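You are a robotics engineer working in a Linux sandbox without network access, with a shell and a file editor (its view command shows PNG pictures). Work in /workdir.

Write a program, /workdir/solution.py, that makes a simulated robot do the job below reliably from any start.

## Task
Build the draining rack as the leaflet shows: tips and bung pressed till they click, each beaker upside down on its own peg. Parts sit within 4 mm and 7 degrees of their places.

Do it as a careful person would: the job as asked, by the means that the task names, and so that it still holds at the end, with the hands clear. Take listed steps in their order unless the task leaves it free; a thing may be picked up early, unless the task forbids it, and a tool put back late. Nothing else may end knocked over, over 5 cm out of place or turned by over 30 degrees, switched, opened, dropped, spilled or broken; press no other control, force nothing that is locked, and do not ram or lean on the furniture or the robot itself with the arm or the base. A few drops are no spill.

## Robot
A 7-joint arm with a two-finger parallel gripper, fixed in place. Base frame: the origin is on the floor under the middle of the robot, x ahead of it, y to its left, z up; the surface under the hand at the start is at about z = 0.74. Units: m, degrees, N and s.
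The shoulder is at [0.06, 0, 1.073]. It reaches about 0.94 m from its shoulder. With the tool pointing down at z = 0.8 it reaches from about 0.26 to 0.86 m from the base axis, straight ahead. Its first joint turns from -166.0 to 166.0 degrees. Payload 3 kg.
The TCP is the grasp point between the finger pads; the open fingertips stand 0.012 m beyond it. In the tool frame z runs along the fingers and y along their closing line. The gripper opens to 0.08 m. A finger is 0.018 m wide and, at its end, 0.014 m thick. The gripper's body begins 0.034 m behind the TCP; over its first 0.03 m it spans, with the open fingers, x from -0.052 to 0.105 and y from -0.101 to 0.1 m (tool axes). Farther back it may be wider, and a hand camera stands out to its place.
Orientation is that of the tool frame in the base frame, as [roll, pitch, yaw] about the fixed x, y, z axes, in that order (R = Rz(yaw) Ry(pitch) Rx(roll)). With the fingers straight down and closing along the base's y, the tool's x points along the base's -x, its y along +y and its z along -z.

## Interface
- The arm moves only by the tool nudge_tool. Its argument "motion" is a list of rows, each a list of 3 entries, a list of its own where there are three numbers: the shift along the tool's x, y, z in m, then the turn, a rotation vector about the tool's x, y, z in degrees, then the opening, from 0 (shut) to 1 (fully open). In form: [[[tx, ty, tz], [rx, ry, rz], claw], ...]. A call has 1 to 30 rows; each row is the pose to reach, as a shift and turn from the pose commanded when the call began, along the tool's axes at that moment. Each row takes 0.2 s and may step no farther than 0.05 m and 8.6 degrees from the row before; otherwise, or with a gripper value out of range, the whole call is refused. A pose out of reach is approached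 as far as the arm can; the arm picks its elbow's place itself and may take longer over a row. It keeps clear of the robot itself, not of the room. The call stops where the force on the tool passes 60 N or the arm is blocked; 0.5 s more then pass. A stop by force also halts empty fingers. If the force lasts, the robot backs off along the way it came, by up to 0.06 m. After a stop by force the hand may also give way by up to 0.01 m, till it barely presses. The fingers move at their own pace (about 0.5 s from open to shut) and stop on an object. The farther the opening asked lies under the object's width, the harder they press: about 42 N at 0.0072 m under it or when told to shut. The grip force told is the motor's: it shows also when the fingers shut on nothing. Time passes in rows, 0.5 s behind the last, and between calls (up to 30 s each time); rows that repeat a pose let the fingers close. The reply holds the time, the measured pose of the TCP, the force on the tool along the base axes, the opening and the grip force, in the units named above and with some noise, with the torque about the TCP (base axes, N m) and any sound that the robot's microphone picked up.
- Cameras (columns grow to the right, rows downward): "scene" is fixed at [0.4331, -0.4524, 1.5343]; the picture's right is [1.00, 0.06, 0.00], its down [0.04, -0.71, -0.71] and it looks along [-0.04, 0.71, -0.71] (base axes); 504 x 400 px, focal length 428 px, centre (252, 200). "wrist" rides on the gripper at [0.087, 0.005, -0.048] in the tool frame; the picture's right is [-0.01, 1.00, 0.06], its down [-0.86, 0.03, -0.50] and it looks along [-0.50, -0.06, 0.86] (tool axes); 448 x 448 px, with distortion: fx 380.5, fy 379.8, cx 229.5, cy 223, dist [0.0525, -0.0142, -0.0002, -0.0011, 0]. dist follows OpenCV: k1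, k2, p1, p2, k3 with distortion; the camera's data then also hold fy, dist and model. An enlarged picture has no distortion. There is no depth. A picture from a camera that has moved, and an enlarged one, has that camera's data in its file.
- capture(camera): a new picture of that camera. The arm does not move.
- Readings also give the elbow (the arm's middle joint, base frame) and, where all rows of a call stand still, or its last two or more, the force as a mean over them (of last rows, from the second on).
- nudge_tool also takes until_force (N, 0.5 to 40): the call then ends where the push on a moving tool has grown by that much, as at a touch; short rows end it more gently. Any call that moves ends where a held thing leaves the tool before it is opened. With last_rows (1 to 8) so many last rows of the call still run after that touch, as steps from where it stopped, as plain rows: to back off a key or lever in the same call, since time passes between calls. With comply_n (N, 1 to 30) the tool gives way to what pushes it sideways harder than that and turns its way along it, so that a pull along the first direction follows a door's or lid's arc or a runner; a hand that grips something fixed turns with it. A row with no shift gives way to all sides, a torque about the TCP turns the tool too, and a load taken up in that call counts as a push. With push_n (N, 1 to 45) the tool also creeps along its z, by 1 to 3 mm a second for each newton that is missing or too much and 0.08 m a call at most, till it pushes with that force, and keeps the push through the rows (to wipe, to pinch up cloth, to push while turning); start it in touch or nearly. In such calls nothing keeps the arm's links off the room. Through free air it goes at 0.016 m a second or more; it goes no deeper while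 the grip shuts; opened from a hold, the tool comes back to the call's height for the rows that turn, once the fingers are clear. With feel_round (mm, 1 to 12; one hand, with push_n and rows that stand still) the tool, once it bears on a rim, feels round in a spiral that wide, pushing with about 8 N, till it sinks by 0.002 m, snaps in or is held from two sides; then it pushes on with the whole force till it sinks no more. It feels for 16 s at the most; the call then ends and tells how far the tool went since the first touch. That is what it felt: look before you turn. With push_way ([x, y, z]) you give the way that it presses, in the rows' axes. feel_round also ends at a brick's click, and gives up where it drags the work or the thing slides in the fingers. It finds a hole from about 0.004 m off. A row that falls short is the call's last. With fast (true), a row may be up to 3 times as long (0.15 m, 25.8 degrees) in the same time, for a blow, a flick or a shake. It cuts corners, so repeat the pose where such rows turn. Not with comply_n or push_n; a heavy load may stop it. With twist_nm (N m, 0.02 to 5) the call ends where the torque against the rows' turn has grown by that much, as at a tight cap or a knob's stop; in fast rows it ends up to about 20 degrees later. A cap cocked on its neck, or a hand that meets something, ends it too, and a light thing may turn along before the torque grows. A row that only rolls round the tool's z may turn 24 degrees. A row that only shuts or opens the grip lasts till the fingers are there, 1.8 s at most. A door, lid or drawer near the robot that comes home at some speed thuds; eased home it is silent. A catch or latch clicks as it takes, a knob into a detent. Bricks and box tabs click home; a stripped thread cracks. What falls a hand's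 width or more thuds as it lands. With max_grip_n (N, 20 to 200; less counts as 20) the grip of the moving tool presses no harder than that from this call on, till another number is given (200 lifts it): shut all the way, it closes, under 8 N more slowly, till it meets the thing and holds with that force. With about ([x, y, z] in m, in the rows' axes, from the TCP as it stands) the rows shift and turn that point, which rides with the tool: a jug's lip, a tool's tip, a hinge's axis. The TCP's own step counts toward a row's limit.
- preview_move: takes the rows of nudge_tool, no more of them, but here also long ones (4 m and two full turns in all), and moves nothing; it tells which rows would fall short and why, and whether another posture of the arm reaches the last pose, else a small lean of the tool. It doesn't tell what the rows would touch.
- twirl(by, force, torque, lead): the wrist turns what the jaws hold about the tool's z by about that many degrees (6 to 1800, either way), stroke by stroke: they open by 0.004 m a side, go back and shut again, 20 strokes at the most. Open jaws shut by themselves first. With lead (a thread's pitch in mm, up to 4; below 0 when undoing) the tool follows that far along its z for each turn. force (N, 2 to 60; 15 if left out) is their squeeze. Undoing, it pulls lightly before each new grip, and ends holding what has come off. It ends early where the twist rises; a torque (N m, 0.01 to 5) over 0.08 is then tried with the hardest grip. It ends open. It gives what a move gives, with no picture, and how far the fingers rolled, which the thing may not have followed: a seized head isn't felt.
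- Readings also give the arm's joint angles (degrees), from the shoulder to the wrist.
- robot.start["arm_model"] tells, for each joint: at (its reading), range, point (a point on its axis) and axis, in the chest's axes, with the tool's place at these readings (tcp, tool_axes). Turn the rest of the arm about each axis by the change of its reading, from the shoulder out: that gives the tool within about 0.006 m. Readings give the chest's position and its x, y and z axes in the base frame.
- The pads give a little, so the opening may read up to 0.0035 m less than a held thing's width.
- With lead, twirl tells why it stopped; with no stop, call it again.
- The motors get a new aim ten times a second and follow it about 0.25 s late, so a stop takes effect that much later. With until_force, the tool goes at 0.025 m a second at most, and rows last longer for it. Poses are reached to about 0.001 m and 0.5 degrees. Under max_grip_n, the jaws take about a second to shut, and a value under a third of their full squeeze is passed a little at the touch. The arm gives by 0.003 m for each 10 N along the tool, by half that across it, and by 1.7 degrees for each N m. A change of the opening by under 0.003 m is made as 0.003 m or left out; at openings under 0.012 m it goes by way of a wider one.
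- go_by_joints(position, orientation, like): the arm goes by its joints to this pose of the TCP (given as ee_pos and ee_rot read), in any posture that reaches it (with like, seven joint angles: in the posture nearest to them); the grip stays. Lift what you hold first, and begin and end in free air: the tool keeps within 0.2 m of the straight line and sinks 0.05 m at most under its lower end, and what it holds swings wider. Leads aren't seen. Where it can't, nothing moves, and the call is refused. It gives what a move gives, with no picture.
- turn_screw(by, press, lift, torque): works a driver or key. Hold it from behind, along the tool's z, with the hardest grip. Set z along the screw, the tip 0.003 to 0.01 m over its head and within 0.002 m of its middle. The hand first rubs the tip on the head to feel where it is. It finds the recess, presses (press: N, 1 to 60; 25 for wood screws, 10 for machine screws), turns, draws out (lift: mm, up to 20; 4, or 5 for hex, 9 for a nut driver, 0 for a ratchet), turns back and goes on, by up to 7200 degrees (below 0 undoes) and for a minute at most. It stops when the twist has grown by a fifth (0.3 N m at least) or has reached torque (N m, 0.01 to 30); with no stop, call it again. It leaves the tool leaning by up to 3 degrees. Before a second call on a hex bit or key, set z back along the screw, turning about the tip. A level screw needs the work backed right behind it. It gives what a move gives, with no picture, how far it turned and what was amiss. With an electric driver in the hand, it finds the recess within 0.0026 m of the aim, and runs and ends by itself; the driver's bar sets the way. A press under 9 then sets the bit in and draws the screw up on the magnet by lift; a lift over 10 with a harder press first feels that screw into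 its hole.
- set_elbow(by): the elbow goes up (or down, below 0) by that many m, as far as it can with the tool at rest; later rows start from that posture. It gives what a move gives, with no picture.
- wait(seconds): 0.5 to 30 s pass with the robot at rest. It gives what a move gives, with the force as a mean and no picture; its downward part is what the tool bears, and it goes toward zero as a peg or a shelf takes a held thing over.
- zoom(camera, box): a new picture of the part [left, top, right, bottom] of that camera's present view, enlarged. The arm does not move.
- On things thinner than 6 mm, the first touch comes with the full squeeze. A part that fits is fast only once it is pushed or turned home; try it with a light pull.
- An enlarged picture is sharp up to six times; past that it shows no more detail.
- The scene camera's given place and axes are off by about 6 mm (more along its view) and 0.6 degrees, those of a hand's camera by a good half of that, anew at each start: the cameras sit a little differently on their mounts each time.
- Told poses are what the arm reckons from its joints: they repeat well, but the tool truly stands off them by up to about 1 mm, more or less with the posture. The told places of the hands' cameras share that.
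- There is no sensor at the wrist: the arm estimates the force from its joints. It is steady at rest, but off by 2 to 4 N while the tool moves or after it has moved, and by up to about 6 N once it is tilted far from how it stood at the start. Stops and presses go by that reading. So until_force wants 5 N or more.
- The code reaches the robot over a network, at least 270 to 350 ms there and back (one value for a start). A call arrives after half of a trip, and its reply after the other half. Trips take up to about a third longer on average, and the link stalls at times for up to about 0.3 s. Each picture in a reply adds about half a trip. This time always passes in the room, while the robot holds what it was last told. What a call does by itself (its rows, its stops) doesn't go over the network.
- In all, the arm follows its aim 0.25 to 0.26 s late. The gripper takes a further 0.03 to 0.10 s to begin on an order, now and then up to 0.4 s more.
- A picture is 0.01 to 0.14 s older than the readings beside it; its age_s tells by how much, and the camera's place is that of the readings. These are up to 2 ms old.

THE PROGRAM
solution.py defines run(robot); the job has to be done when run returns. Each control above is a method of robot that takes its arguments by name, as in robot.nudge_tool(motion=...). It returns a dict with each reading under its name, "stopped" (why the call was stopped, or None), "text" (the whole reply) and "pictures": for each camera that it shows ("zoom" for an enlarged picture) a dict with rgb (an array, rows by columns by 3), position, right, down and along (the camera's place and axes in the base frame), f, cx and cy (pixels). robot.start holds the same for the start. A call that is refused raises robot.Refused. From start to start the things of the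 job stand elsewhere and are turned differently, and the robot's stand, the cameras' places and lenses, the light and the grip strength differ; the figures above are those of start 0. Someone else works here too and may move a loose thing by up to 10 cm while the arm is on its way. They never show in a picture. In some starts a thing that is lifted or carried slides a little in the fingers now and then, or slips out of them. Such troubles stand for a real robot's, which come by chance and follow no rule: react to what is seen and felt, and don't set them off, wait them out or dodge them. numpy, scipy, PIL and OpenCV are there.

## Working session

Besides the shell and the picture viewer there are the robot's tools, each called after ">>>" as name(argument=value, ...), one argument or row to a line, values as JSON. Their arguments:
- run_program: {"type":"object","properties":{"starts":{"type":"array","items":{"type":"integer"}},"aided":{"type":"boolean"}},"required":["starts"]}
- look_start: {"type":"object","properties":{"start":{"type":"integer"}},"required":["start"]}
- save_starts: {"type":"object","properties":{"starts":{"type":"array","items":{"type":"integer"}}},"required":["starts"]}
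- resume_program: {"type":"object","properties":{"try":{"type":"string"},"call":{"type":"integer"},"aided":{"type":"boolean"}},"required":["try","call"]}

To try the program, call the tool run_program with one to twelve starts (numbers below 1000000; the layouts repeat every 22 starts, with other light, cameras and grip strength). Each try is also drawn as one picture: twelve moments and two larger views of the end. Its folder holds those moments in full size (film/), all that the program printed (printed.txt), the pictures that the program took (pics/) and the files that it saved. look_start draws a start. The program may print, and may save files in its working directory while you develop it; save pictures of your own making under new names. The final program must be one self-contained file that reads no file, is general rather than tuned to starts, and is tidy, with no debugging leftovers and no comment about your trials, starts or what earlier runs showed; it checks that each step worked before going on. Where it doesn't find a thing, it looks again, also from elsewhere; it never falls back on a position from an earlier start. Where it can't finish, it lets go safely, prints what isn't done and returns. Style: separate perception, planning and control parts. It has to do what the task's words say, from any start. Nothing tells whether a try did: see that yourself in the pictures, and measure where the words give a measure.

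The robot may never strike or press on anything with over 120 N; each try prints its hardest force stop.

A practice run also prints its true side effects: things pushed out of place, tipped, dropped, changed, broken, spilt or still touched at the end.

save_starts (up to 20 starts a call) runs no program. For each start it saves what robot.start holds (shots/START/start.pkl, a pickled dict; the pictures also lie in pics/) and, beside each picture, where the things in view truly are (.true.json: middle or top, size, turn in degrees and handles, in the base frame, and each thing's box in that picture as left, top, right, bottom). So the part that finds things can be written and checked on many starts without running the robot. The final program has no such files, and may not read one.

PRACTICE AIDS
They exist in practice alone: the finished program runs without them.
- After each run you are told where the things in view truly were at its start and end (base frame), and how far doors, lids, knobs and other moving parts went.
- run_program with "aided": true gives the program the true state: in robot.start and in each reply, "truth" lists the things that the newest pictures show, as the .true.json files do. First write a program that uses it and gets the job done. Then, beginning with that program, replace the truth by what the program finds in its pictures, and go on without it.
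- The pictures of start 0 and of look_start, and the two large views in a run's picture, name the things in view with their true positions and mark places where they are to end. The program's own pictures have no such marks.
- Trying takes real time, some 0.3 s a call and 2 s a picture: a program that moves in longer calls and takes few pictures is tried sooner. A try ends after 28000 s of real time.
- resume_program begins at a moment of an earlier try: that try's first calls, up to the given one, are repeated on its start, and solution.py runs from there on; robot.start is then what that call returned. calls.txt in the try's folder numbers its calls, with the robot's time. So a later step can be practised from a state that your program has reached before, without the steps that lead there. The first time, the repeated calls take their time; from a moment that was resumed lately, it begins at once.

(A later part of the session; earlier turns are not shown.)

```bash
cd /workdir && ls && wc -l src/*.py && cat src/10_geometry.py src/20_parts.py
```

```text
build.py
cal0.py
cal4.pkl
cals.pkl
cals2.pkl
col0.py
hands.py
kin0.py
leaf0.py
leaf1.py
lg.sh
lib.py
meas2.py
meas_base.py
meas_parts.py
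mont.py
pics
probe_lib.py
runs
shapes0.py
shots
show.py
solution.py
src
src_013
start0
sub.py
t_cal.py
t_det.py
t_fall.py
t_false.py
t_feat.py
t_h.py
t_map.py
t_plan.py
t_rack.py
t_rng.py
t_room.py
t_scene.py
t_sur.py
t_sur2.py
vis0.py
   219 src/10_geometry.py
   146 src/20_parts.py
   403 src/30_vision.py
   314 src/40_scene.py
   374 src/50_planning.py
   107 src/60_control.py
   422 src/70_job.py
    74 src/90_dev.py
  2059 total
"""Builds the draining rack in the order of the leaflet.

Perception fits surface models of the parts to the edges in wrist-camera pictures. Planning picks
a grasp that is clear of everything both where a part stands and where it has to go. Control
moves the arm and seats parts by feel. The job at the end ties them together and checks each step.
"""
import itertools
from dataclasses import dataclass, replace
from functools import cached_property

import cv2
import numpy as np
from scipy.optimize import least_squares, linear_sum_assignment
from scipy.spatial import ConvexHull, Delaunay, cKDTree
from scipy.spatial.transform import Rotation

# ======================================================================================
# Geometry
# ======================================================================================

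MM = 1e-3
X, Y, Z = np.eye(3)
inverse = np.linalg.inv


def turn(vector):
    """Rotation matrix of a rotation vector in degrees."""
    return cv2.Rodrigues(np.radians(np.asarray(vector, float)))[0]


def turn_vector(rotation):
    return Rotation.from_matrix(rotation).as_rotvec(degrees=True)


def frame(position=(0, 0, 0), rotation=np.eye(3)):
    pose = np.eye(4)
    pose[:3, :3], pose[:3, 3] = rotation, position
    return pose


def apply(pose, points):
    return np.asarray(points) @ pose[:3, :3].T + pose[:3, 3]


def shifted(pose, offset):
    return frame(offset) @ pose


def turned(pose, vector, pivot=None):
    """The pose turned by a rotation vector about a pivot, by default its own origin."""
    pivot = pose[:3, 3] if pivot is None else pivot
    return frame(pivot, turn(vector)) @ frame(-pivot) @ pose


def unit(vectors):
    return vectors / np.maximum(np.linalg.norm(vectors, axis=-1, keepdims=True), 1e-12)


def heading(vector):
    return np.degrees(np.arctan2(vector[1], vector[0]))


def toward(angle):
    return np.array([np.cos(np.radians(angle)), np.sin(np.radians(angle)), 0.0])


def wrapped(angle, period=360.0):
    return (angle + period / 2) % period - period / 2


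def angle_between(a, b):
    return np.degrees(np.arccos(np.clip(unit(a) @ unit(b), -1, 1)))


def gap(a, b):
    """Distance of two points as seen from above."""
    return float(np.hypot(a[0] - b[0], a[1] - b[1]))


def between(a, b, share):
    return frame(a[:3, 3] + share * (b - a)[:3, 3], a[:3, :3] @ turn(share * turn_vector(a[:3, :3].T @ b[:3, :3])))


def difference(a, b):
    """Distance and angle between two poses."""
    return np.linalg.norm((a - b)[:3, 3]), np.linalg.norm(turn_vector(a[:3, :3].T @ b[:3, :3]))


def gaps(points, point):
    return np.linalg.norm((np.asarray(points) - point)[..., :2], axis=-1)


def hubs(points, known, reach):
    """Further places such that each point is within reach of one of them, or of a known one."""
    left = [point for point in points if all(gap(point, place) > reach for place in known)]
    if not left:
        return []
    options = [(a + b) / 2 for a, b in itertools.combinations_with_replacement(left, 2)]
    place = max(options, key=lambda place: sum(2 - (d / reach) ** 2 for d in gaps(left, place) if d < reach))
    return [place, *hubs(left, [place], reach)]


def grid(centre, reach, step):
    """A level square of points round the centre."""
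    x, y = np.meshgrid(*[np.arange(-reach, reach + step / 2, step)] * 2)
    return np.dstack([x, y, 0 * x]) + centre


class Piece:
    """A profile of (radius, height, shows as an edge), in mm, swept round a point or a rectangle."""

    def __init__(self, profile, core=(0, 0), at=(0, 0, 0), rotation=np.eye(3), facets=6):
        profile = np.array(profile, float)
        angles = np.concatenate([np.linspace(q, q + 1, facets + 1) for q in range(4)]) * np.pi / 2
        corners = np.repeat([(1, 1), (-1, 1), (-1, -1), (1, -1)], facets + 1, axis=0) * core
        rims = corners + profile[:, None, :1] * np.c_[np.cos(angles), np.sin(angles)]
        rims[profile[:, 0] == 0] = 0
        grid = np.dstack([rims, np.repeat(profile[:, 1:2], len(angles), axis=1)])
        middles = (angles + np.append(angles[1:], 2 * np.pi)) / 2
        outward, upward = np.diff(profile[:, :2], axis=0).T[:, :, None]
        normals = np.dstack([upward * np.cos(middles), upward * np.sin(middles), -outward + 0 * middles])
        self.grid = (grid @ rotation.T + at) * MM
        self.normals = unit(normals) @ rotation.T
        self.sharp = profile[:, 2] > 0

    def faces(self):
        here, beside = self.grid, np.roll(self.grid, -1, axis=1)
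        quads = np.stack([here[:-1], beside[:-1], beside[1:], here[1:]], axis=2).reshape(-1, 4, 3)
        real = np.linalg.norm(np.cross(quads[:, 2] - quads[:, 0], quads[:, 3] - quads[:, 1]), axis=1) > 1e-9
        return quads[real], self.normals.reshape(-1, 3)[real]

    def edges(self):
        """Rows of start, end, the normals of both neighbouring faces, and whether the edge is sharp."""
        padded = np.concatenate([self.normals[:1], self.normals, self.normals[-1:]])
        sharp = np.broadcast_to(self.sharp[:, None], self.grid.shape[:2])
        around = np.dstack([self.grid, np.roll(self.grid, -1, axis=1), padded[:-1], padded[1:], sharp])
        along = np.dstack([self.grid[:-1], self.grid[1:], np.roll(self.normals, 1, axis=1), self.normals,
                           0 * sharp[1:]])
        return np.vstack([around.reshape(-1, 13), along.reshape(-1, 13)])


class Shape:
    """The surface of a rigid thing, with sample points on all lines that can show as edges."""

    def __init__(self, pieces, scale=1.0, spacing=1.5):
        quads, self.normals = (np.concatenate(part) for part in zip(*(p.faces() for p in pieces)))
        self.quads = scale * quads
        edges = np.vstack([p.edges() for p in pieces])
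        spans = edges[:, 3:6] - edges[:, :3]
        lengths = np.linalg.norm(spans, axis=1)
        marks = np.arange(spacing * MM / 2, lengths.sum(), spacing * MM)
        index = np.searchsorted(np.cumsum(lengths), marks)
        share = (np.cumsum(lengths)[index] - marks) / lengths[index]
        self.points = scale * (edges[index, 3:6] - share[:, None] * spans[index])
        self.tangents = unit(spans[index])
        self.sides = np.stack([edges[index, 6:9], edges[index, 9:12]])
        self.side_heights = (self.sides * self.points).sum(axis=2)
        self.sharp = edges[index, 12] > 0
        self.low, self.high = self.quads.min(axis=(0, 1)), self.quads.max(axis=(0, 1))
        self.middle, self.radius = (self.low + self.high) / 2, np.linalg.norm(self.high - self.low) / 2
        self.skin, self.skin_normals = self.surface(300)
        self.usual_outline = len(self.outline(np.array([0.1, 0.1, 0.3]))[0])

    @cached_property
    def hull(self):
        return ConvexHull(self.quads.reshape(-1, 3))

    @cached_property
    def corners(self):
        return self.hull.points[self.hull.vertices]

    @cached_property
    def cloud(self):
        """Surface points about a millimetre apart."""
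        return np.float32(self.surface(min(int(2 * self.hull.area / MM ** 2), 150000))[0])

    def resting(self, rotation):
        """The pose with this rotation that has the middle over the origin and the lowest point level with it."""
        x, y, _ = rotation @ self.middle
        return frame((-x, -y, -(self.corners @ rotation[2]).min()), rotation)

    def encloses(self, points, margin=0.0):
        """Which of the points lie within the convex hull."""
        return np.all(points @ self.hull.equations[:, :3].T + self.hull.equations[:, 3] < margin, axis=1)

    def hides(self, eye, points):
        """Which of the points this surface hides from the eye, all in the shape's own frame."""
        corners, rays = self.quads - eye, points - eye
        heights = np.einsum("ij,ij->i", corners[:, 0], self.normals)
        front = heights < 0
        fences = unit(np.cross(np.roll(corners[front], -1, axis=1), corners[front]))
        inside = np.ones((len(points), front.sum()), bool)
        for side in range(4):
            inside &= rays @ fences[:, side].T >= -1e-9
        ray, quad = np.nonzero(inside)
        behind = np.einsum("ij,ij->i", rays[ray], self.normals[front][quad]) - heights[front][quad]
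        hidden = np.zeros(len(points), bool)
        hidden[ray[behind < -0.15 * MM]] = True
        return hidden

    def outline(self, eye, most=None):
        """Points and tangents of the edges seen from the eye."""
        left, right = self.sides @ eye > self.side_heights
        index = np.flatnonzero((left != right) | (self.sharp & left))
        if most and len(index) > most:
            index = index[np.arange(most) * len(index) // most]
        index = index[~self.hides(eye, self.points[index])]
        return self.points[index], self.tangents[index]

    def surface(self, count):
        """Points spread evenly over the surface, with their normals."""
        random = np.random.default_rng(0)
        triangles = np.concatenate([self.quads[:, [0, 1, 2]], self.quads[:, [0, 2, 3]]])
        areas = np.linalg.norm(np.cross(*(triangles[:, k] - triangles[:, 0] for k in (1, 2))), axis=1)
        index = np.searchsorted(np.cumsum(areas), (np.arange(count) + 0.5) / count * areas.sum())
        points = np.einsum("ij,ijk->ik", random.dirichlet(np.ones(3), count), triangles[index])
        return points, np.tile(self.normals, (2, 1))[index]


# ======================================================================================
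# The parts, in mm at nominal size, with z up from each part's foot
# ======================================================================================

PEG_SOCKETS = [(x, 46) for x in (-117, -39, 39, 117)]
HOOP_SOCKETS = [(x, y) for x in (-142, -105, -68) for y in (-16, -72)]
PANEL_DISCS = [(x, 62) for x in (-44.4, -14.8, 14.8, 44.4)]
PEG_PIVOT, PEG_PLAY = 24, 3.5
LEAFLET_SLOPE, LEAFLET_FOOT = 60, 5 * MM


def rounded(radius, height, fillet, sharp=0):
    """Profile of a rounded upper corner and the flat top inside it."""
    return [(radius, height - fillet, 0), (radius - 0.29 * fillet, height - 0.29 * fillet, sharp),
            (radius - fillet + 0.01, height, 0), (0, height, 0)]


def socket(at, outer, top, bore, chamfer, **form):
    profile = [(outer, 16, 0), (outer, top, 1), (bore + chamfer, top, 0), (bore, top - chamfer, 1), (bore, 16, 0)]
    return Piece(profile, at=(*at, 0), **form)


def stripe(radius, core, at, facets=1):
    return Piece([(radius, 0, 1), (0, 0, 0)], core, at, facets=facets)


def wire(path, radius):
    """Round rods from corner to corner of a path in the y-z plane."""
    return [Piece([(radius, 0, 0), (radius, np.hypot(y1 - y0, z1 - z0), 0)], at=(0, y0, z0), facets=4,
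                  rotation=turn(-X * heading((z1 - z0, y1 - y0))))
            for (y0, z0), (y1, z1) in zip(path, path[1:])]


RACK = [
    Piece([(3, 0, 0), *rounded(3, 16, 3)], core=(157, 87), facets=2),
    *(socket(at, 9.83, 31.8, 4.86, 0.8) for at in PEG_SOCKETS),
    *(socket(at, 7.86, 29.9, 3.54, 1.7) for at in HOOP_SOCKETS),
    socket((-12, -44), 33.3, 29.9, 28.75, 1.8, facets=10),
    socket((78, -44), 4.1, 24, 0.1, 1.5, core=(42.7, 28.7), facets=1),
    socket((143, -44), 10.35, 24.7, 5.33, 0.8),
    *(stripe(0.94, (149.5, 0), (0, y, 16.35)) for y in (-80.15, -4.5, 2.7, 9.9, 74.8))]
PANEL = [stripe(0.1, (60.7, 34.2), (0, 44.8, 0.05)), *(stripe(8.5, (0, 0), (*at, 0.1), 4) for at in PANEL_DISCS)]
LEAFLET = [stripe(0.1, (210, 148.5), (-126.2, 148.5, 0)), *PANEL]
DISH = [Piece([(0, 0, 0), (1.5, 0, 0), (3, 1.8, 0), (3, 24.1, 1), (0.4, 24.1, 1), (0.4, 3, 0), (0, 3, 0)],
              core=(38.9, 24.9), facets=2)]
BUNG = [Piece([(0, 0, 0), (3.6, 0, 0), (5.1, 1.5, 0), (5.1, 6.3, 0), (8.9, 6.3, 0), (10.44, 7.8, 0),
               (10.44, 22.2, 0), (9.07, 23.65, 1), (0, 23.65, 0)])]
GRATE = [
    Piece([(0, 0, 0), (0.01, 0, 0), (1, 1, 0), *rounded(1, 7.7, 1, 1)], core=(36.6, 22.3), facets=1),
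    Piece([(2.5, 7.7, 0), *rounded(2.5, 36, 2.5)], core=(3.3, 10), facets=2),
    *(stripe(1.88, (0, 15.4), (side * (11.67 + 9 * k), 0, 8.35), 2) for side in (1, -1) for k in range(3))]
HOOP = [
    Piece([(0, 78.9, 0), (0.01, 78.9, 0), (1.8, 79.6, 0), (2.5, 81.4, 0), *rounded(2.5, 91.9, 2.5)],
          core=(3.5, 12.5), facets=2),
    *wire([(-28, 0), (-28, 75), (-26.3, 80.6), (-22.6, 83.9), (-18, 85), (18, 85), (22.6, 83.9), (26.3, 80.6),
           (28, 75), (28, 0)], 2.95)]
POT = [Piece([(0, 0, 0), (26, 0, 0), (27.8, 1.8, 0), (27.8, 79.7, 1), (25.9, 79.7, 1), (25.9, 3, 0), (0, 3, 0)],
             facets=10)]
INSERT = [Piece([(0, 0, 0), (22, 0, 0), (23.8, 2, 0), (23.8, 7.1, 1), (3.8, 7.1, 0), (3.8, 84.8, 0), (5.85, 84.8, 0),
                 (7.85, 86.8, 0), (7.85, 101.2, 0), (5.9, 103.2, 0), (0, 103.2, 0)], facets=8)]
PEG = [Piece([(0, 0, 0), (3, 0, 0), (4.5, 1.5, 0), (4.5, 15.3, 0), (9.47, 15.3, 0), (9.47, 18.7, 0), (6.6, 21, 0),
              (6.6, 90.3, 1), (4.55, 90.3, 0), (4.55, 97.7, 0), (3.4, 99.2, 1), (0, 99.2, 0)])]
TIP = [Piece([(0, 9, 0), (4.9, 9, 0), (4.9, 0, 1), (10.05, 0, 1), *rounded(10.05, 13.6, 1, 1)])]
BEAKER = [Piece([(0, 64.4, 0), (21.7, 64.4, 0), (25.8, 0, 1), (27.75, 0, 1), *rounded(23.7, 67.7, 2, 1)], facets=10)]


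@dataclass(frozen=True)
class Hold:
    """Where the TCP goes on a part, the width between the pads, and the turn of their closing line from y."""
    at: tuple
    width: float
    yaw: float = 0
    cost: float = 0


@dataclass(frozen=True, eq=False)
class Kind:
    """A kind of part: its looks, its seats on the rack, how deep it goes into them, and how it is handled.

    Holds are for the upright part. Falls are its turns about x and y when it has fallen over, pinches are
    where it can be gripped then, and rights is the tilt from which it stands up by itself.
    """
    name: str
    tint: str
    pieces: list
    seats: list
    depth: float
    holds: list
    falls: list
    pinches: list
    rights: float = 0
    round: bool = True
    squeeze: float = 200
    pressed: bool = False
    clicks: bool = False
    scale: float = 1.0

    @cached_property
    def shape(self):
        return Shape(self.pieces, self.scale)

    @property
    def stands(self):
        return self.rights > 0

    @property
    def wobbles(self):
        """Pegs have some play in their sockets, and what is on them leans along."""
        return self.seats[0][:2] in PEG_SOCKETS

    @property
    def mm(self):
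        return self.scale * MM


PARTS = [
    Kind("dish", "pale", DISH, [(78, -44, 16)], depth=8, round=False, squeeze=25,
         holds=[*(Hold((x, 0, 25), 55.8, 0, abs(x) / 20) for x in (0, 14, 28)),
                *(Hold((40.6, y, 25), 2.6, 90, 2 + abs(y) / 20) for y in (0, -12, 12)),
                *(Hold((x, 26.6, 25), 2.6, 0, 2 + abs(x) / 20) for x in (0, -26, 26))],
         falls=[(0, 90), (90, 0), (0, 180)], pinches=[Hold((30, 0, 12), 55.8)], rights=40),
    Kind("bung", "dark", BUNG, [(143, -44, 18)], depth=6.3, pressed=True, clicks=True,
         holds=[Hold((0, 0, 23), 20.9), Hold((0, 0, 27), 20.9, cost=2)],
         falls=[(0, 90), (0, 180)], pinches=[Hold((0, 0, z), 20.9) for z in (12, 16, 20)], rights=8),
    Kind("grate", "teal", GRATE, [(78, -44, 19.8)], depth=21, round=False,
         holds=[Hold((0, 0, 36), 11.6, 90), Hold((0, 0, 37), 25, 0, 1), Hold((0, 7, 38), 11.6, 90, 2),
                Hold((0, 0, 40), 11.6, 90, 2), Hold((4, 0, 40), 25, 0, 3)],
         falls=[(111, 0), (0, 138)], pinches=[Hold((26, 0, 4), 46.6), Hold((0, 4, 28), 11.6, 90)], rights=52),
    Kind("hoop", "grey", HOOP, [(x, -44, 16) for x in (-142, -105, -68)], depth=14, round=False, pressed=True,
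         holds=[Hold((0, 0, 86), 12, 90), Hold((0, 0, 92), 12, 90, 1)],
         falls=[(0, 88)], pinches=[Hold((0, 0, 68), 61.9)]),
    Kind("pot", "grey", POT, [(-12, -44, 16.5)], depth=14, squeeze=25,
         holds=[Hold((0, 0, 72), 55.6), Hold((0, 0, 78), 55.6, cost=1), Hold((5, 0, 74), 55.6, cost=4)],
         falls=[(0, 90), (0, 180)], pinches=[Hold((0, 0, z), 55.6) for z in (12, 68)], rights=16),
    Kind("insert", "teal", INSERT, [(-12, -44, 20.8)], depth=77,
         holds=[Hold((0, 0, 96), 15.7), Hold((0, 0, 101), 15.7, cost=1)],
         falls=[(0, 99.6)], pinches=[Hold((0, 0, 94), 15.7)], rights=20),
    Kind("peg", "pale", PEG, [(*at, 17.2) for at in PEG_SOCKETS], depth=15.3, pressed=True,
         holds=[Hold((0, 0, 83), 13.2), Hold((0, 0, 90), 13.2, cost=1)],
         falls=[(0, 92.3)], pinches=[Hold((0, 0, 82), 13.2), Hold((0, 0, 62), 13.2)]),
    Kind("tip", "teal", TIP, [(*at, 108) for at in PEG_SOCKETS], depth=9, pressed=True, clicks=True,
         holds=[Hold((0, 0, 15), 20.1), Hold((0, 0, 17.5), 20.1, cost=1), Hold((0, 0, 20), 20.1, cost=3)],
         falls=[(0, 90), (0, 180)], pinches=[Hold((0, 0, z), 20.1) for z in (4, 9)], rights=36),
    Kind("beaker", "vivid", BEAKER, [(*at, 57.2) for at in PEG_SOCKETS], depth=64.4, squeeze=20,
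         holds=[Hold((0, 0, 58), 50), Hold((0, 0, 66), 49, cost=1), Hold((5, 0, 64), 49, cost=4)],
         falls=[(0, 93.5), (0, 180)], pinches=[Hold((0, 0, 54), 49.5), Hold((0, 0, 12), 54.5)], rights=16)]
```

```bash
cd /workdir && cat src/70_job.py
```

```text
# ======================================================================================
# The job
# ======================================================================================

ROUGH_LEVEL = 0.74
ATTEMPTS = 7


class Job:
    def __init__(self, robot):
        self.camera = Camera(robot.start)
        self.arm = Arm(robot, self.camera)
        self.kinematics = self.arm.kinematics
        self.scene = self.planner = self.held = self.plan = None
        self.lost = []

    # Moving

    def travel(self, goal):
        """Goes to the goal over everything in the way."""
        body = body_points(max(self.arm.opening, self.arm.width), self.held)
        by_joints = not self.held and abs(self.arm.reading["joint angles"][2]) > 10 and self.planner.is_free(goal)
        legs = self.planner.route(self.arm.aim, goal, body, 55 if by_joints else 20)
        if legs is None:
            raise Setback("there is no free way for the arm")
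        if by_joints and legs:
            if difference(self.arm.aim, legs[0][0])[0] > MM:
                self.arm.move(legs[0][0])
            for leg in legs:
                self.arm.swing(leg)
            if difference(self.arm.aim, goal)[0] > MM:
                self.arm.move(goal)
        else:
            self.arm.move(*itertools.chain(*legs), goal)

    # Looking

    def sweep(self, bearings, radius, distance, tilt):
        """Yields views from high above, along an arc round the shoulder."""
        for bearing in bearings:
            target = (self.kinematics.shoulder + radius * toward(bearing)) * (1, 1, 0) + Z * ROUGH_LEVEL
            joints = self.kinematics.solve(looking_at(self.camera, target, bearing, tilt, distance))
            if joints is not None:
                self.arm.swing(self.kinematics.path(self.arm.reading["joint angles"], joints))
                yield self.arm.look()

    def overlook(self, bearing):
        return [*self.sweep(bearing + np.arange(-60, 61, 20), 0.48, 0.44, 10),
                *self.sweep(bearing + np.arange(48, -49, -16), 0.76, 0.48, 25)]

    def look_round(self, place, sides=(-75, 0, 75), nearest=0.36):
        """Views of a place from several sides."""
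        views, bearing = [], heading(place - self.scene.shoulder)
        target = np.r_[place[:2], self.scene.level + 0.03]
        for yaw in sides:
            poses = (looking_at(self.camera, target, bearing + share * yaw, tilt, distance) for share, distance, tilt
                     in itertools.product((1, 0.6), np.arange(nearest, 0.55, 0.05), (26, 18, 34)))
            pose = next((pose for pose in poses if self.planner.is_free(pose, self.held)), None)
            if pose is not None:
                self.travel(pose)
                views.append(self.arm.look())
        return views

    def look_from_side(self, part, unlike):
        side = self.planner.viewpoint(part, unlike)
        if side is None:
            return []
        self.travel(side)
        return [self.arm.look()]

    def survey(self):
        """Finds the rack, calibrates the camera on it, and finds the leaflet and all parts."""
        self.arm.opening = FULL_OPENING
        self.arm.move(shifted(self.arm.aim, Z * max(ROUGH_LEVEL + 0.38 - self.arm.aim[2, 3], 0)))
        search = itertools.chain(self.sweep((25, 50, 0, -25, 75), 0.54, 0.48, 12),
                                 self.sweep(range(100, -81, -20), 0.45, 0.45, 5),
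                                 self.sweep(range(-75, 101, 15), 0.68, 0.48, 20))
        sighting = next(filter(None, (spot_rack(view, ROUGH_LEVEL) for view in search)), None)
        if not sighting:
            raise Setback("the rack's base is nowhere to be seen")
        bearing = heading(sighting[0][:3, 3] - self.kinematics.shoulder)
        views = self.overlook(bearing)
        self.camera.learn_cast(views)
        self.take_bearings(views, [])
        close = []
        for yaw, tilt, distance in (-85, 35, 0.3), (0, 42, 0.32), (0, 0, 0.28), (85, 35, 0.3), (170, 25, 0.3):
            pose = looking_at(self.camera, self.scene.rack.middle, bearing + yaw, tilt, distance)
            if self.planner.is_free(pose):
                self.travel(pose)
                close.append(self.arm.look())
        self.take_bearings(views, close)
        for anyhow in False, True:
            self.search(views + close, anyhow)
        self.scene.remember(views)

    def take_bearings(self, views, close):
        found = calibrate(self.camera, views + close, ROUGH_LEVEL)
        if not found or found[0].quality < 0.45:
            raise Setback("the rack's base can't be made out")
        self.scene = Scene(*found, self.kinematics.shoulder)
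        self.planner = Planner(self.kinematics, self.camera, self.scene)
        self.scene.find_leaflet(views)
        if not self.scene.leaflet:
            raise Setback("the leaflet is nowhere to be seen")

    def search(self, views, anyhow):
        """Finds the missing parts all over the table; a find counts once it has been seen from other sides, too."""
        scene, checked = self.scene, []
        known, spots = scene.loose, scene.spots(scene.rack.middle, 0.75 if anyhow else 0.65)
        for _ in range(4):
            scene.loose = list(known)
            scene.find_parts(views, spots, anyhow)
            places = hubs([part.middle for part in scene.loose[len(known):]], checked, 0.18)
            if not places:
                break
            views = views + [view for place in places for view in self.look_round(place, (-75, 75))]
            checked += places

    def search_everywhere(self):
        scene = self.scene
        bearing = heading(scene.rack.middle - scene.shoulder)
        self.travel(looking_at(self.camera, scene.rack.middle, bearing, 10, 0.48))
        self.arm.grip(FULL_OPENING)
        views = self.overlook(bearing)
        scene.find_rack(views)
        scene.drop_absent(views)
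        self.search(views, anyhow=True)

    def search_near(self, place):
        """Looks round a place for whatever parts are missing."""
        scene, views = self.scene, self.look_round(place, (-120, -40, 40, 120), 0.3)
        scene.track_rack(views)
        reach = max([0.15] + [gap(part.middle, place) + 0.05 for part in scene.drop_absent(views)])
        scene.find_parts(views, scene.spots(place, reach), anyhow=True)

    def find_lost(self):
        """Looks for what has gone astray: near where it was last, and then everywhere."""
        places, self.lost = hubs([part.middle for part in self.lost], [], 0.05), []
        for place in places:
            if self.scene.missing():
                self.search_near(place)
        if places and self.scene.missing():
            self.search_everywhere()

    def find_rack(self):
        if not self.scene.find_rack([view.without(self.held) for view in self.look_round(self.scene.rack.middle)]):
            raise Setback("the rack's base can't be made out")

    def check_still_there(self, part, views):
        there = self.scene.update(part, views)
        absent = self.scene.drop_absent(views[-1:])
        if not there and part in self.scene.loose:
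            self.scene.loose.remove(part)
            absent.append(part)
        if absent:
            self.lost += absent
            raise Setback(f"the {absent[0].kind.name} is no longer where it was")

    def inspect(self, part):
        views = [self.arm.look(), *self.look_from_side(part, self.arm.aim)]
        if gap(part.middle, self.scene.rack.middle) < 0.18:
            self.scene.track_rack(views)
        self.check_still_there(part, views)

    # Handling

    def take(self, plan):
        """Has a close look at the part, grips it and lifts it."""
        arm, part = self.arm, plan.part

        def above():
            tool = part.pose @ plan.grip
            return shifted(tool, Z * (part.corners[:, 2].max() + 0.045 - tool[2, 3]))

        views = self.look_from_side(part, above())
        if part.fallen:
            views += self.look_from_side(part, arm.aim)
        arm.opening = plan.width + PLAY
        self.travel(above())
        views.append(arm.look())
        self.check_still_there(part, views)
        plan = self.planner.transfer(part, plan.goal, like=arm.aim)
        if not plan:
            raise Setback(f"there is no room to grip the {part.kind.name}")
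        arm.opening, tool = plan.width + PLAY, part.pose @ plan.grip
        if difference(arm.aim, above())[1] > 3 or difference(arm.aim, above())[0] > 5 * MM:
            self.travel(above())
        arm.move(above(), shifted(above(), -Z * 0.025), speed=0.08)
        arm.move(tool, speed=0.025, until_force=8)
        views.append(arm.look())
        self.check_still_there(part, views)
        arm.grip(0, max_grip_n=part.kind.squeeze)
        self.scene.loose.remove(part)
        if not -4.5 * MM < arm.width - plan.width < 2.5 * MM:
            self.lost.append(part)
            if arm.width < 1 * MM and part.fallen:
                self.scene.phantoms.append(part)
            arm.grip(max(arm.width, plan.width) + PLAY)
            raise Setback(f"the fingers didn't get hold of the {part.kind.name}")
        held = inverse(arm.pose) @ part.pose
        held = turned(held, np.degrees(np.cross(held[:3, :3] @ plan.grip[:3, 1], Y)), 0 * Z)
        self.held, self.plan = replace(part, pose=shifted(held, -Y * (held @ plan.grip)[1, 3])), plan
        arm.move(shifted(arm.aim, Z * 0.03), speed=0.06)
        self.check_hold()

    def holds(self):
        return self.arm.width > max(self.plan.width - 5.5 * MM, 0.4 * MM)

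    def check_hold(self):
        """Sees how the part sits in the hand now, and returns the view past it."""
        view = self.arm.look()
        if not self.holds():
            raise Setback(f"the {self.held.kind.name} has slipped out of the fingers")
        self.held = track_held(self.held, view)
        return view.without(self.held)

    def bring_over_seat(self, number):
        """Holds the part just over its seat, by sight; returns the tool's pose for when it is home."""
        arm, scene, kind = self.arm, self.scene, self.held.kind
        clearance = Z * (kind.depth * kind.mm + 0.015)
        spin, slant, just_found = None, None, False
        for _ in range(6):
            if slant is None or angle_between(slant, self.held.pose[:3, 2]) > 3:
                end = self.planner.reorient(self.held, scene.seat(kind, number), self.plan.width)
                if end is None:
                    raise Setback(f"the {kind.name} can't be fitted as it sits in the hand")
                spin, slant = inverse(scene.seat(kind, number)) @ end, self.held.pose[:3, 2]
            self.travel(shifted(scene.seat(kind, number) @ spin @ inverse(self.held.pose), clearance))
            view = self.check_hold()
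            if not (scene.track_rack([view]) or just_found):
                self.find_rack()
                slant, just_found = None, True
                continue
            if kind.name == "tip":
                scene.track_peg(number, view)
            home = scene.seat(kind, number) @ spin @ inverse(self.held.pose)
            distance, angle = difference(shifted(home, clearance), arm.aim)
            if distance < 4 * MM and angle < 3:
                return home
        raise Setback(f"the {kind.name} can't be lined up with its seat")

    def insert(self, number):
        """Lowers the held part into its seat and presses it home; tells whether it clicked."""
        arm, kind = self.arm, self.held.kind
        depth = kind.depth * kind.mm
        for attempt in range(4):
            home = self.bring_over_seat(number)
            rim = home[2, 3] + depth - 2.5 * MM
            arm.move(shifted(home, Z * (depth + 8 * MM)), speed=0.06)
            arm.follow([shifted(home, -Z * 7 * MM)], speed=0.025, until_force=7)
            note('touch', dpose(home, arm.pose))  # DEV
            if self.holds() and arm.pose[2, 3] > rim and (attempt or not kind.clicks):
                arm.feel_for_hole()
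                note('felt', dpose(home, arm.pose))  # DEV
            short, clicked = arm.pose[2, 3] - home[2, 3], arm.clicked
            if self.holds() and (kind.clicks or arm.pose[2, 3] < rim) and (kind.pressed or short > 2 * MM):
                force = LIGHT_PRESS if not kind.pressed else FIRM_PRESS if self.plan.part.fallen else HARD_PRESS
                clicked = arm.press(force, short + 4 * MM, np.inf if kind.clicks else short - 0.5 * MM)
                note('pressed', dpose(home, arm.pose), clicked)  # DEV
            if clicked or arm.pose[2, 3] < rim:
                return clicked
            arm.move(shifted(arm.pose, Z * 0.015), speed=0.04)
            self.check_hold()
        raise Setback(f"the {kind.name} doesn't go into its seat")

    def press_from_above(self, part):
        """Presses on a part in its seat with the shut fingers; tells whether it clicked."""
        arm, tool = self.arm, self.planner.fingertips_on(part)
        arm.grip(0)
        self.travel(shifted(tool, Z * 0.015))
        arm.follow([shifted(tool, -Z * 0.016)], speed=0.025, until_force=7)
        clicked = arm.press(HARD_PRESS, part.kind.depth * part.kind.mm)
        part.pose = shifted(part.pose, Z * (arm.pose - tool)[2, 3])
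        arm.move(shifted(arm.aim, Z * 0.04), speed=0.08)
        arm.grip(0.03)
        return clicked

    def let_go(self):
        """Opens the fingers and lifts the hand clear; returns the part where it was left."""
        arm, part = self.arm, self.held.moved(self.arm.pose)
        arm.grip(self.plan.width + PLAY)
        self.held = None
        self.scene.loose.append(part)
        arm.move(shifted(arm.aim, Z * max(part.corners[:, 2].max() + 0.05 - arm.aim[2, 3], 0.03)), speed=0.08)
        return part

    def set_down(self, pose):
        """Puts the held part on the table, or back in its holder, and sees how it has come to rest."""
        for _ in range(3):
            self.travel(shifted(pose @ inverse(self.held.pose), Z * 0.025))
            self.check_hold()
            if difference(shifted(pose @ inverse(self.held.pose), Z * 0.025), self.arm.aim)[0] < 2 * MM:
                break
        self.arm.follow([shifted(pose @ inverse(self.held.pose), Z * rise) for rise in (0.02, -0.012)],
                        speed=0.025, until_force=6)
        part = self.let_go()
        if self.plan.part.fallen or part.tilt > 15:
            self.scene.loose.remove(part)
            self.lost.append(part)
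            self.find_lost()
        else:
            self.inspect(part)

    def free_hand(self):
        """Lifts the hand off whatever it is at, and puts back what it still holds."""
        arm = self.arm
        if self.held and not self.holds():
            self.lost.append(self.held.moved(arm.pose))
            self.held = None
            arm.grip(self.plan.width + PLAY)
        arm.move(shifted(arm.aim, Z * 0.04), speed=0.06)
        if self.held:
            self.check_hold()
            self.set_down(self.planner.way_back(self.held, self.plan))

    # The steps

    def choose(self, pairs):
        """Of parts with seat numbers the easiest, with the plan for it, which is None if there is no room."""
        best = (*pairs[0], None)
        for part, number in pairs:
            limit = best[2].cost - 0.3 if best[2] else np.inf
            if plan := self.planner.transfer(part, Seat(self.scene.seat(part.kind, number)), limit=limit):
                best = part, number, plan
        return best

    def next_move(self, kind, detours):
        """The next transfer for a kind of part, those astray first; with the seat's number unless it is a detour."""
        scene = self.scene
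        if kind in scene.missing():
            self.search_everywhere()
        if kind in scene.missing():
            raise Setback(f"a {kind.name} is nowhere to be seen")
        for astray in True, False:
            if pairs := [pair for pair in scene.pairs(kind) if scene.astray(pair[0]) == astray]:
                part, number, plan = self.choose(pairs)
                goal, cost = Seat(scene.seat(kind, number)), plan.cost if plan else np.inf
                if detour := detours and self.planner.detour(part, goal, cost):
                    return detour, None
                if plan:
                    return plan, number
        scene.loose.remove(part)
        self.lost.append(part)
        raise Setback(f"there is no room to grip the {kind.name}")

    def fetch(self, kind):
        """Makes room, stands up what has fallen and takes the next part; returns the number of its seat."""
        for moves in itertools.count():
            plan, number = self.next_move(kind, detours=moves < 5)
            self.take(plan)
            if number is not None:
                return number
            self.set_down(self.plan.end)

    def fit_next(self, kind):
        """Fits one more part of a kind, and sees that it sits."""
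        scene, clicked = self.scene, False
        part, number = scene.entered(kind)
        if not part:
            number = self.fetch(kind)
            clicked = self.insert(number)
            part = self.let_go()
        self.inspect(part)
        if kind.pressed and scene.entered(kind)[0] is part and (kind.clicks > clicked or not scene.sits(part, number)):
            note('TOP PRESS', np.array(scene.misfit(part, number)) * (1000, 1000, 1), clicked)  # DEV
            clicked |= self.press_from_above(part)
            self.inspect(part)
        note('SEATED', kind.name, number, scene.sits(part, number), 'q %.2f' % part.quality, np.array(scene.misfit(part, number)) * (1000, 1000, 1), 'tilt %.1f' % part.tilt)  # DEV
        if not (clicked or scene.sits(part, number)):
            raise Setback(f"the {kind.name} doesn't sit right")
        scene.accept(part, number)

    def persist(self, kind):
        """Fits one more part of a kind, recovering from setbacks."""
        for attempt in range(ATTEMPTS):
            try:
                if attempt:
                    self.free_hand()
                self.find_lost()
                return self.fit_next(kind)
            except Setback as setback:
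                print(f"Setback at the {kind.name}: {setback}")
        raise Setback(f"the {kind.name} can't be fitted")

    def build(self):
        """Takes the leaflet's steps in their order, looks the rack over, and makes good what has come off."""
        self.survey()
        scene = self.scene
        for _ in range(3):
            for kind in scene.kinds.values():
                while scene.open_seats(kind):
                    self.persist(kind)
            self.lost += scene.review(self.look_round(scene.rack.middle))
            if not any(map(scene.open_seats, scene.kinds.values())):
                break

    def withdraw(self):
        """Leaves the work with an empty hand; what can't be put back is let go where it touches down."""
        try:
            self.free_hand()
        except Setback:
            if self.held:
                self.arm.follow([shifted(self.arm.aim, Z * (self.scene.level - self.arm.aim[2, 3]))],
                                speed=0.025, until_force=6)
                self.arm.grip(self.plan.width + PLAY)
        self.arm.follow([shifted(self.arm.aim, Z * max(ROUGH_LEVEL + 0.3 - self.arm.aim[2, 3], 0))], speed=0.08)

    def undone(self):
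        if not self.scene:
            return [kind.name for kind in PARTS]
        return [f"{kind.name} {number + 1} of {len(kind.seats)}"
                for kind in self.scene.kinds.values() for number in self.scene.open_seats(kind)]


def run(robot):
    job = Job(robot)
    try:
        job.build()
    except (Setback, robot.Refused) as reason:
        print(f"Stopping: {reason}")
        job.withdraw()
    print("Not done: " + ", ".join(job.undone()) if job.undone() else "The rack is built.")
```

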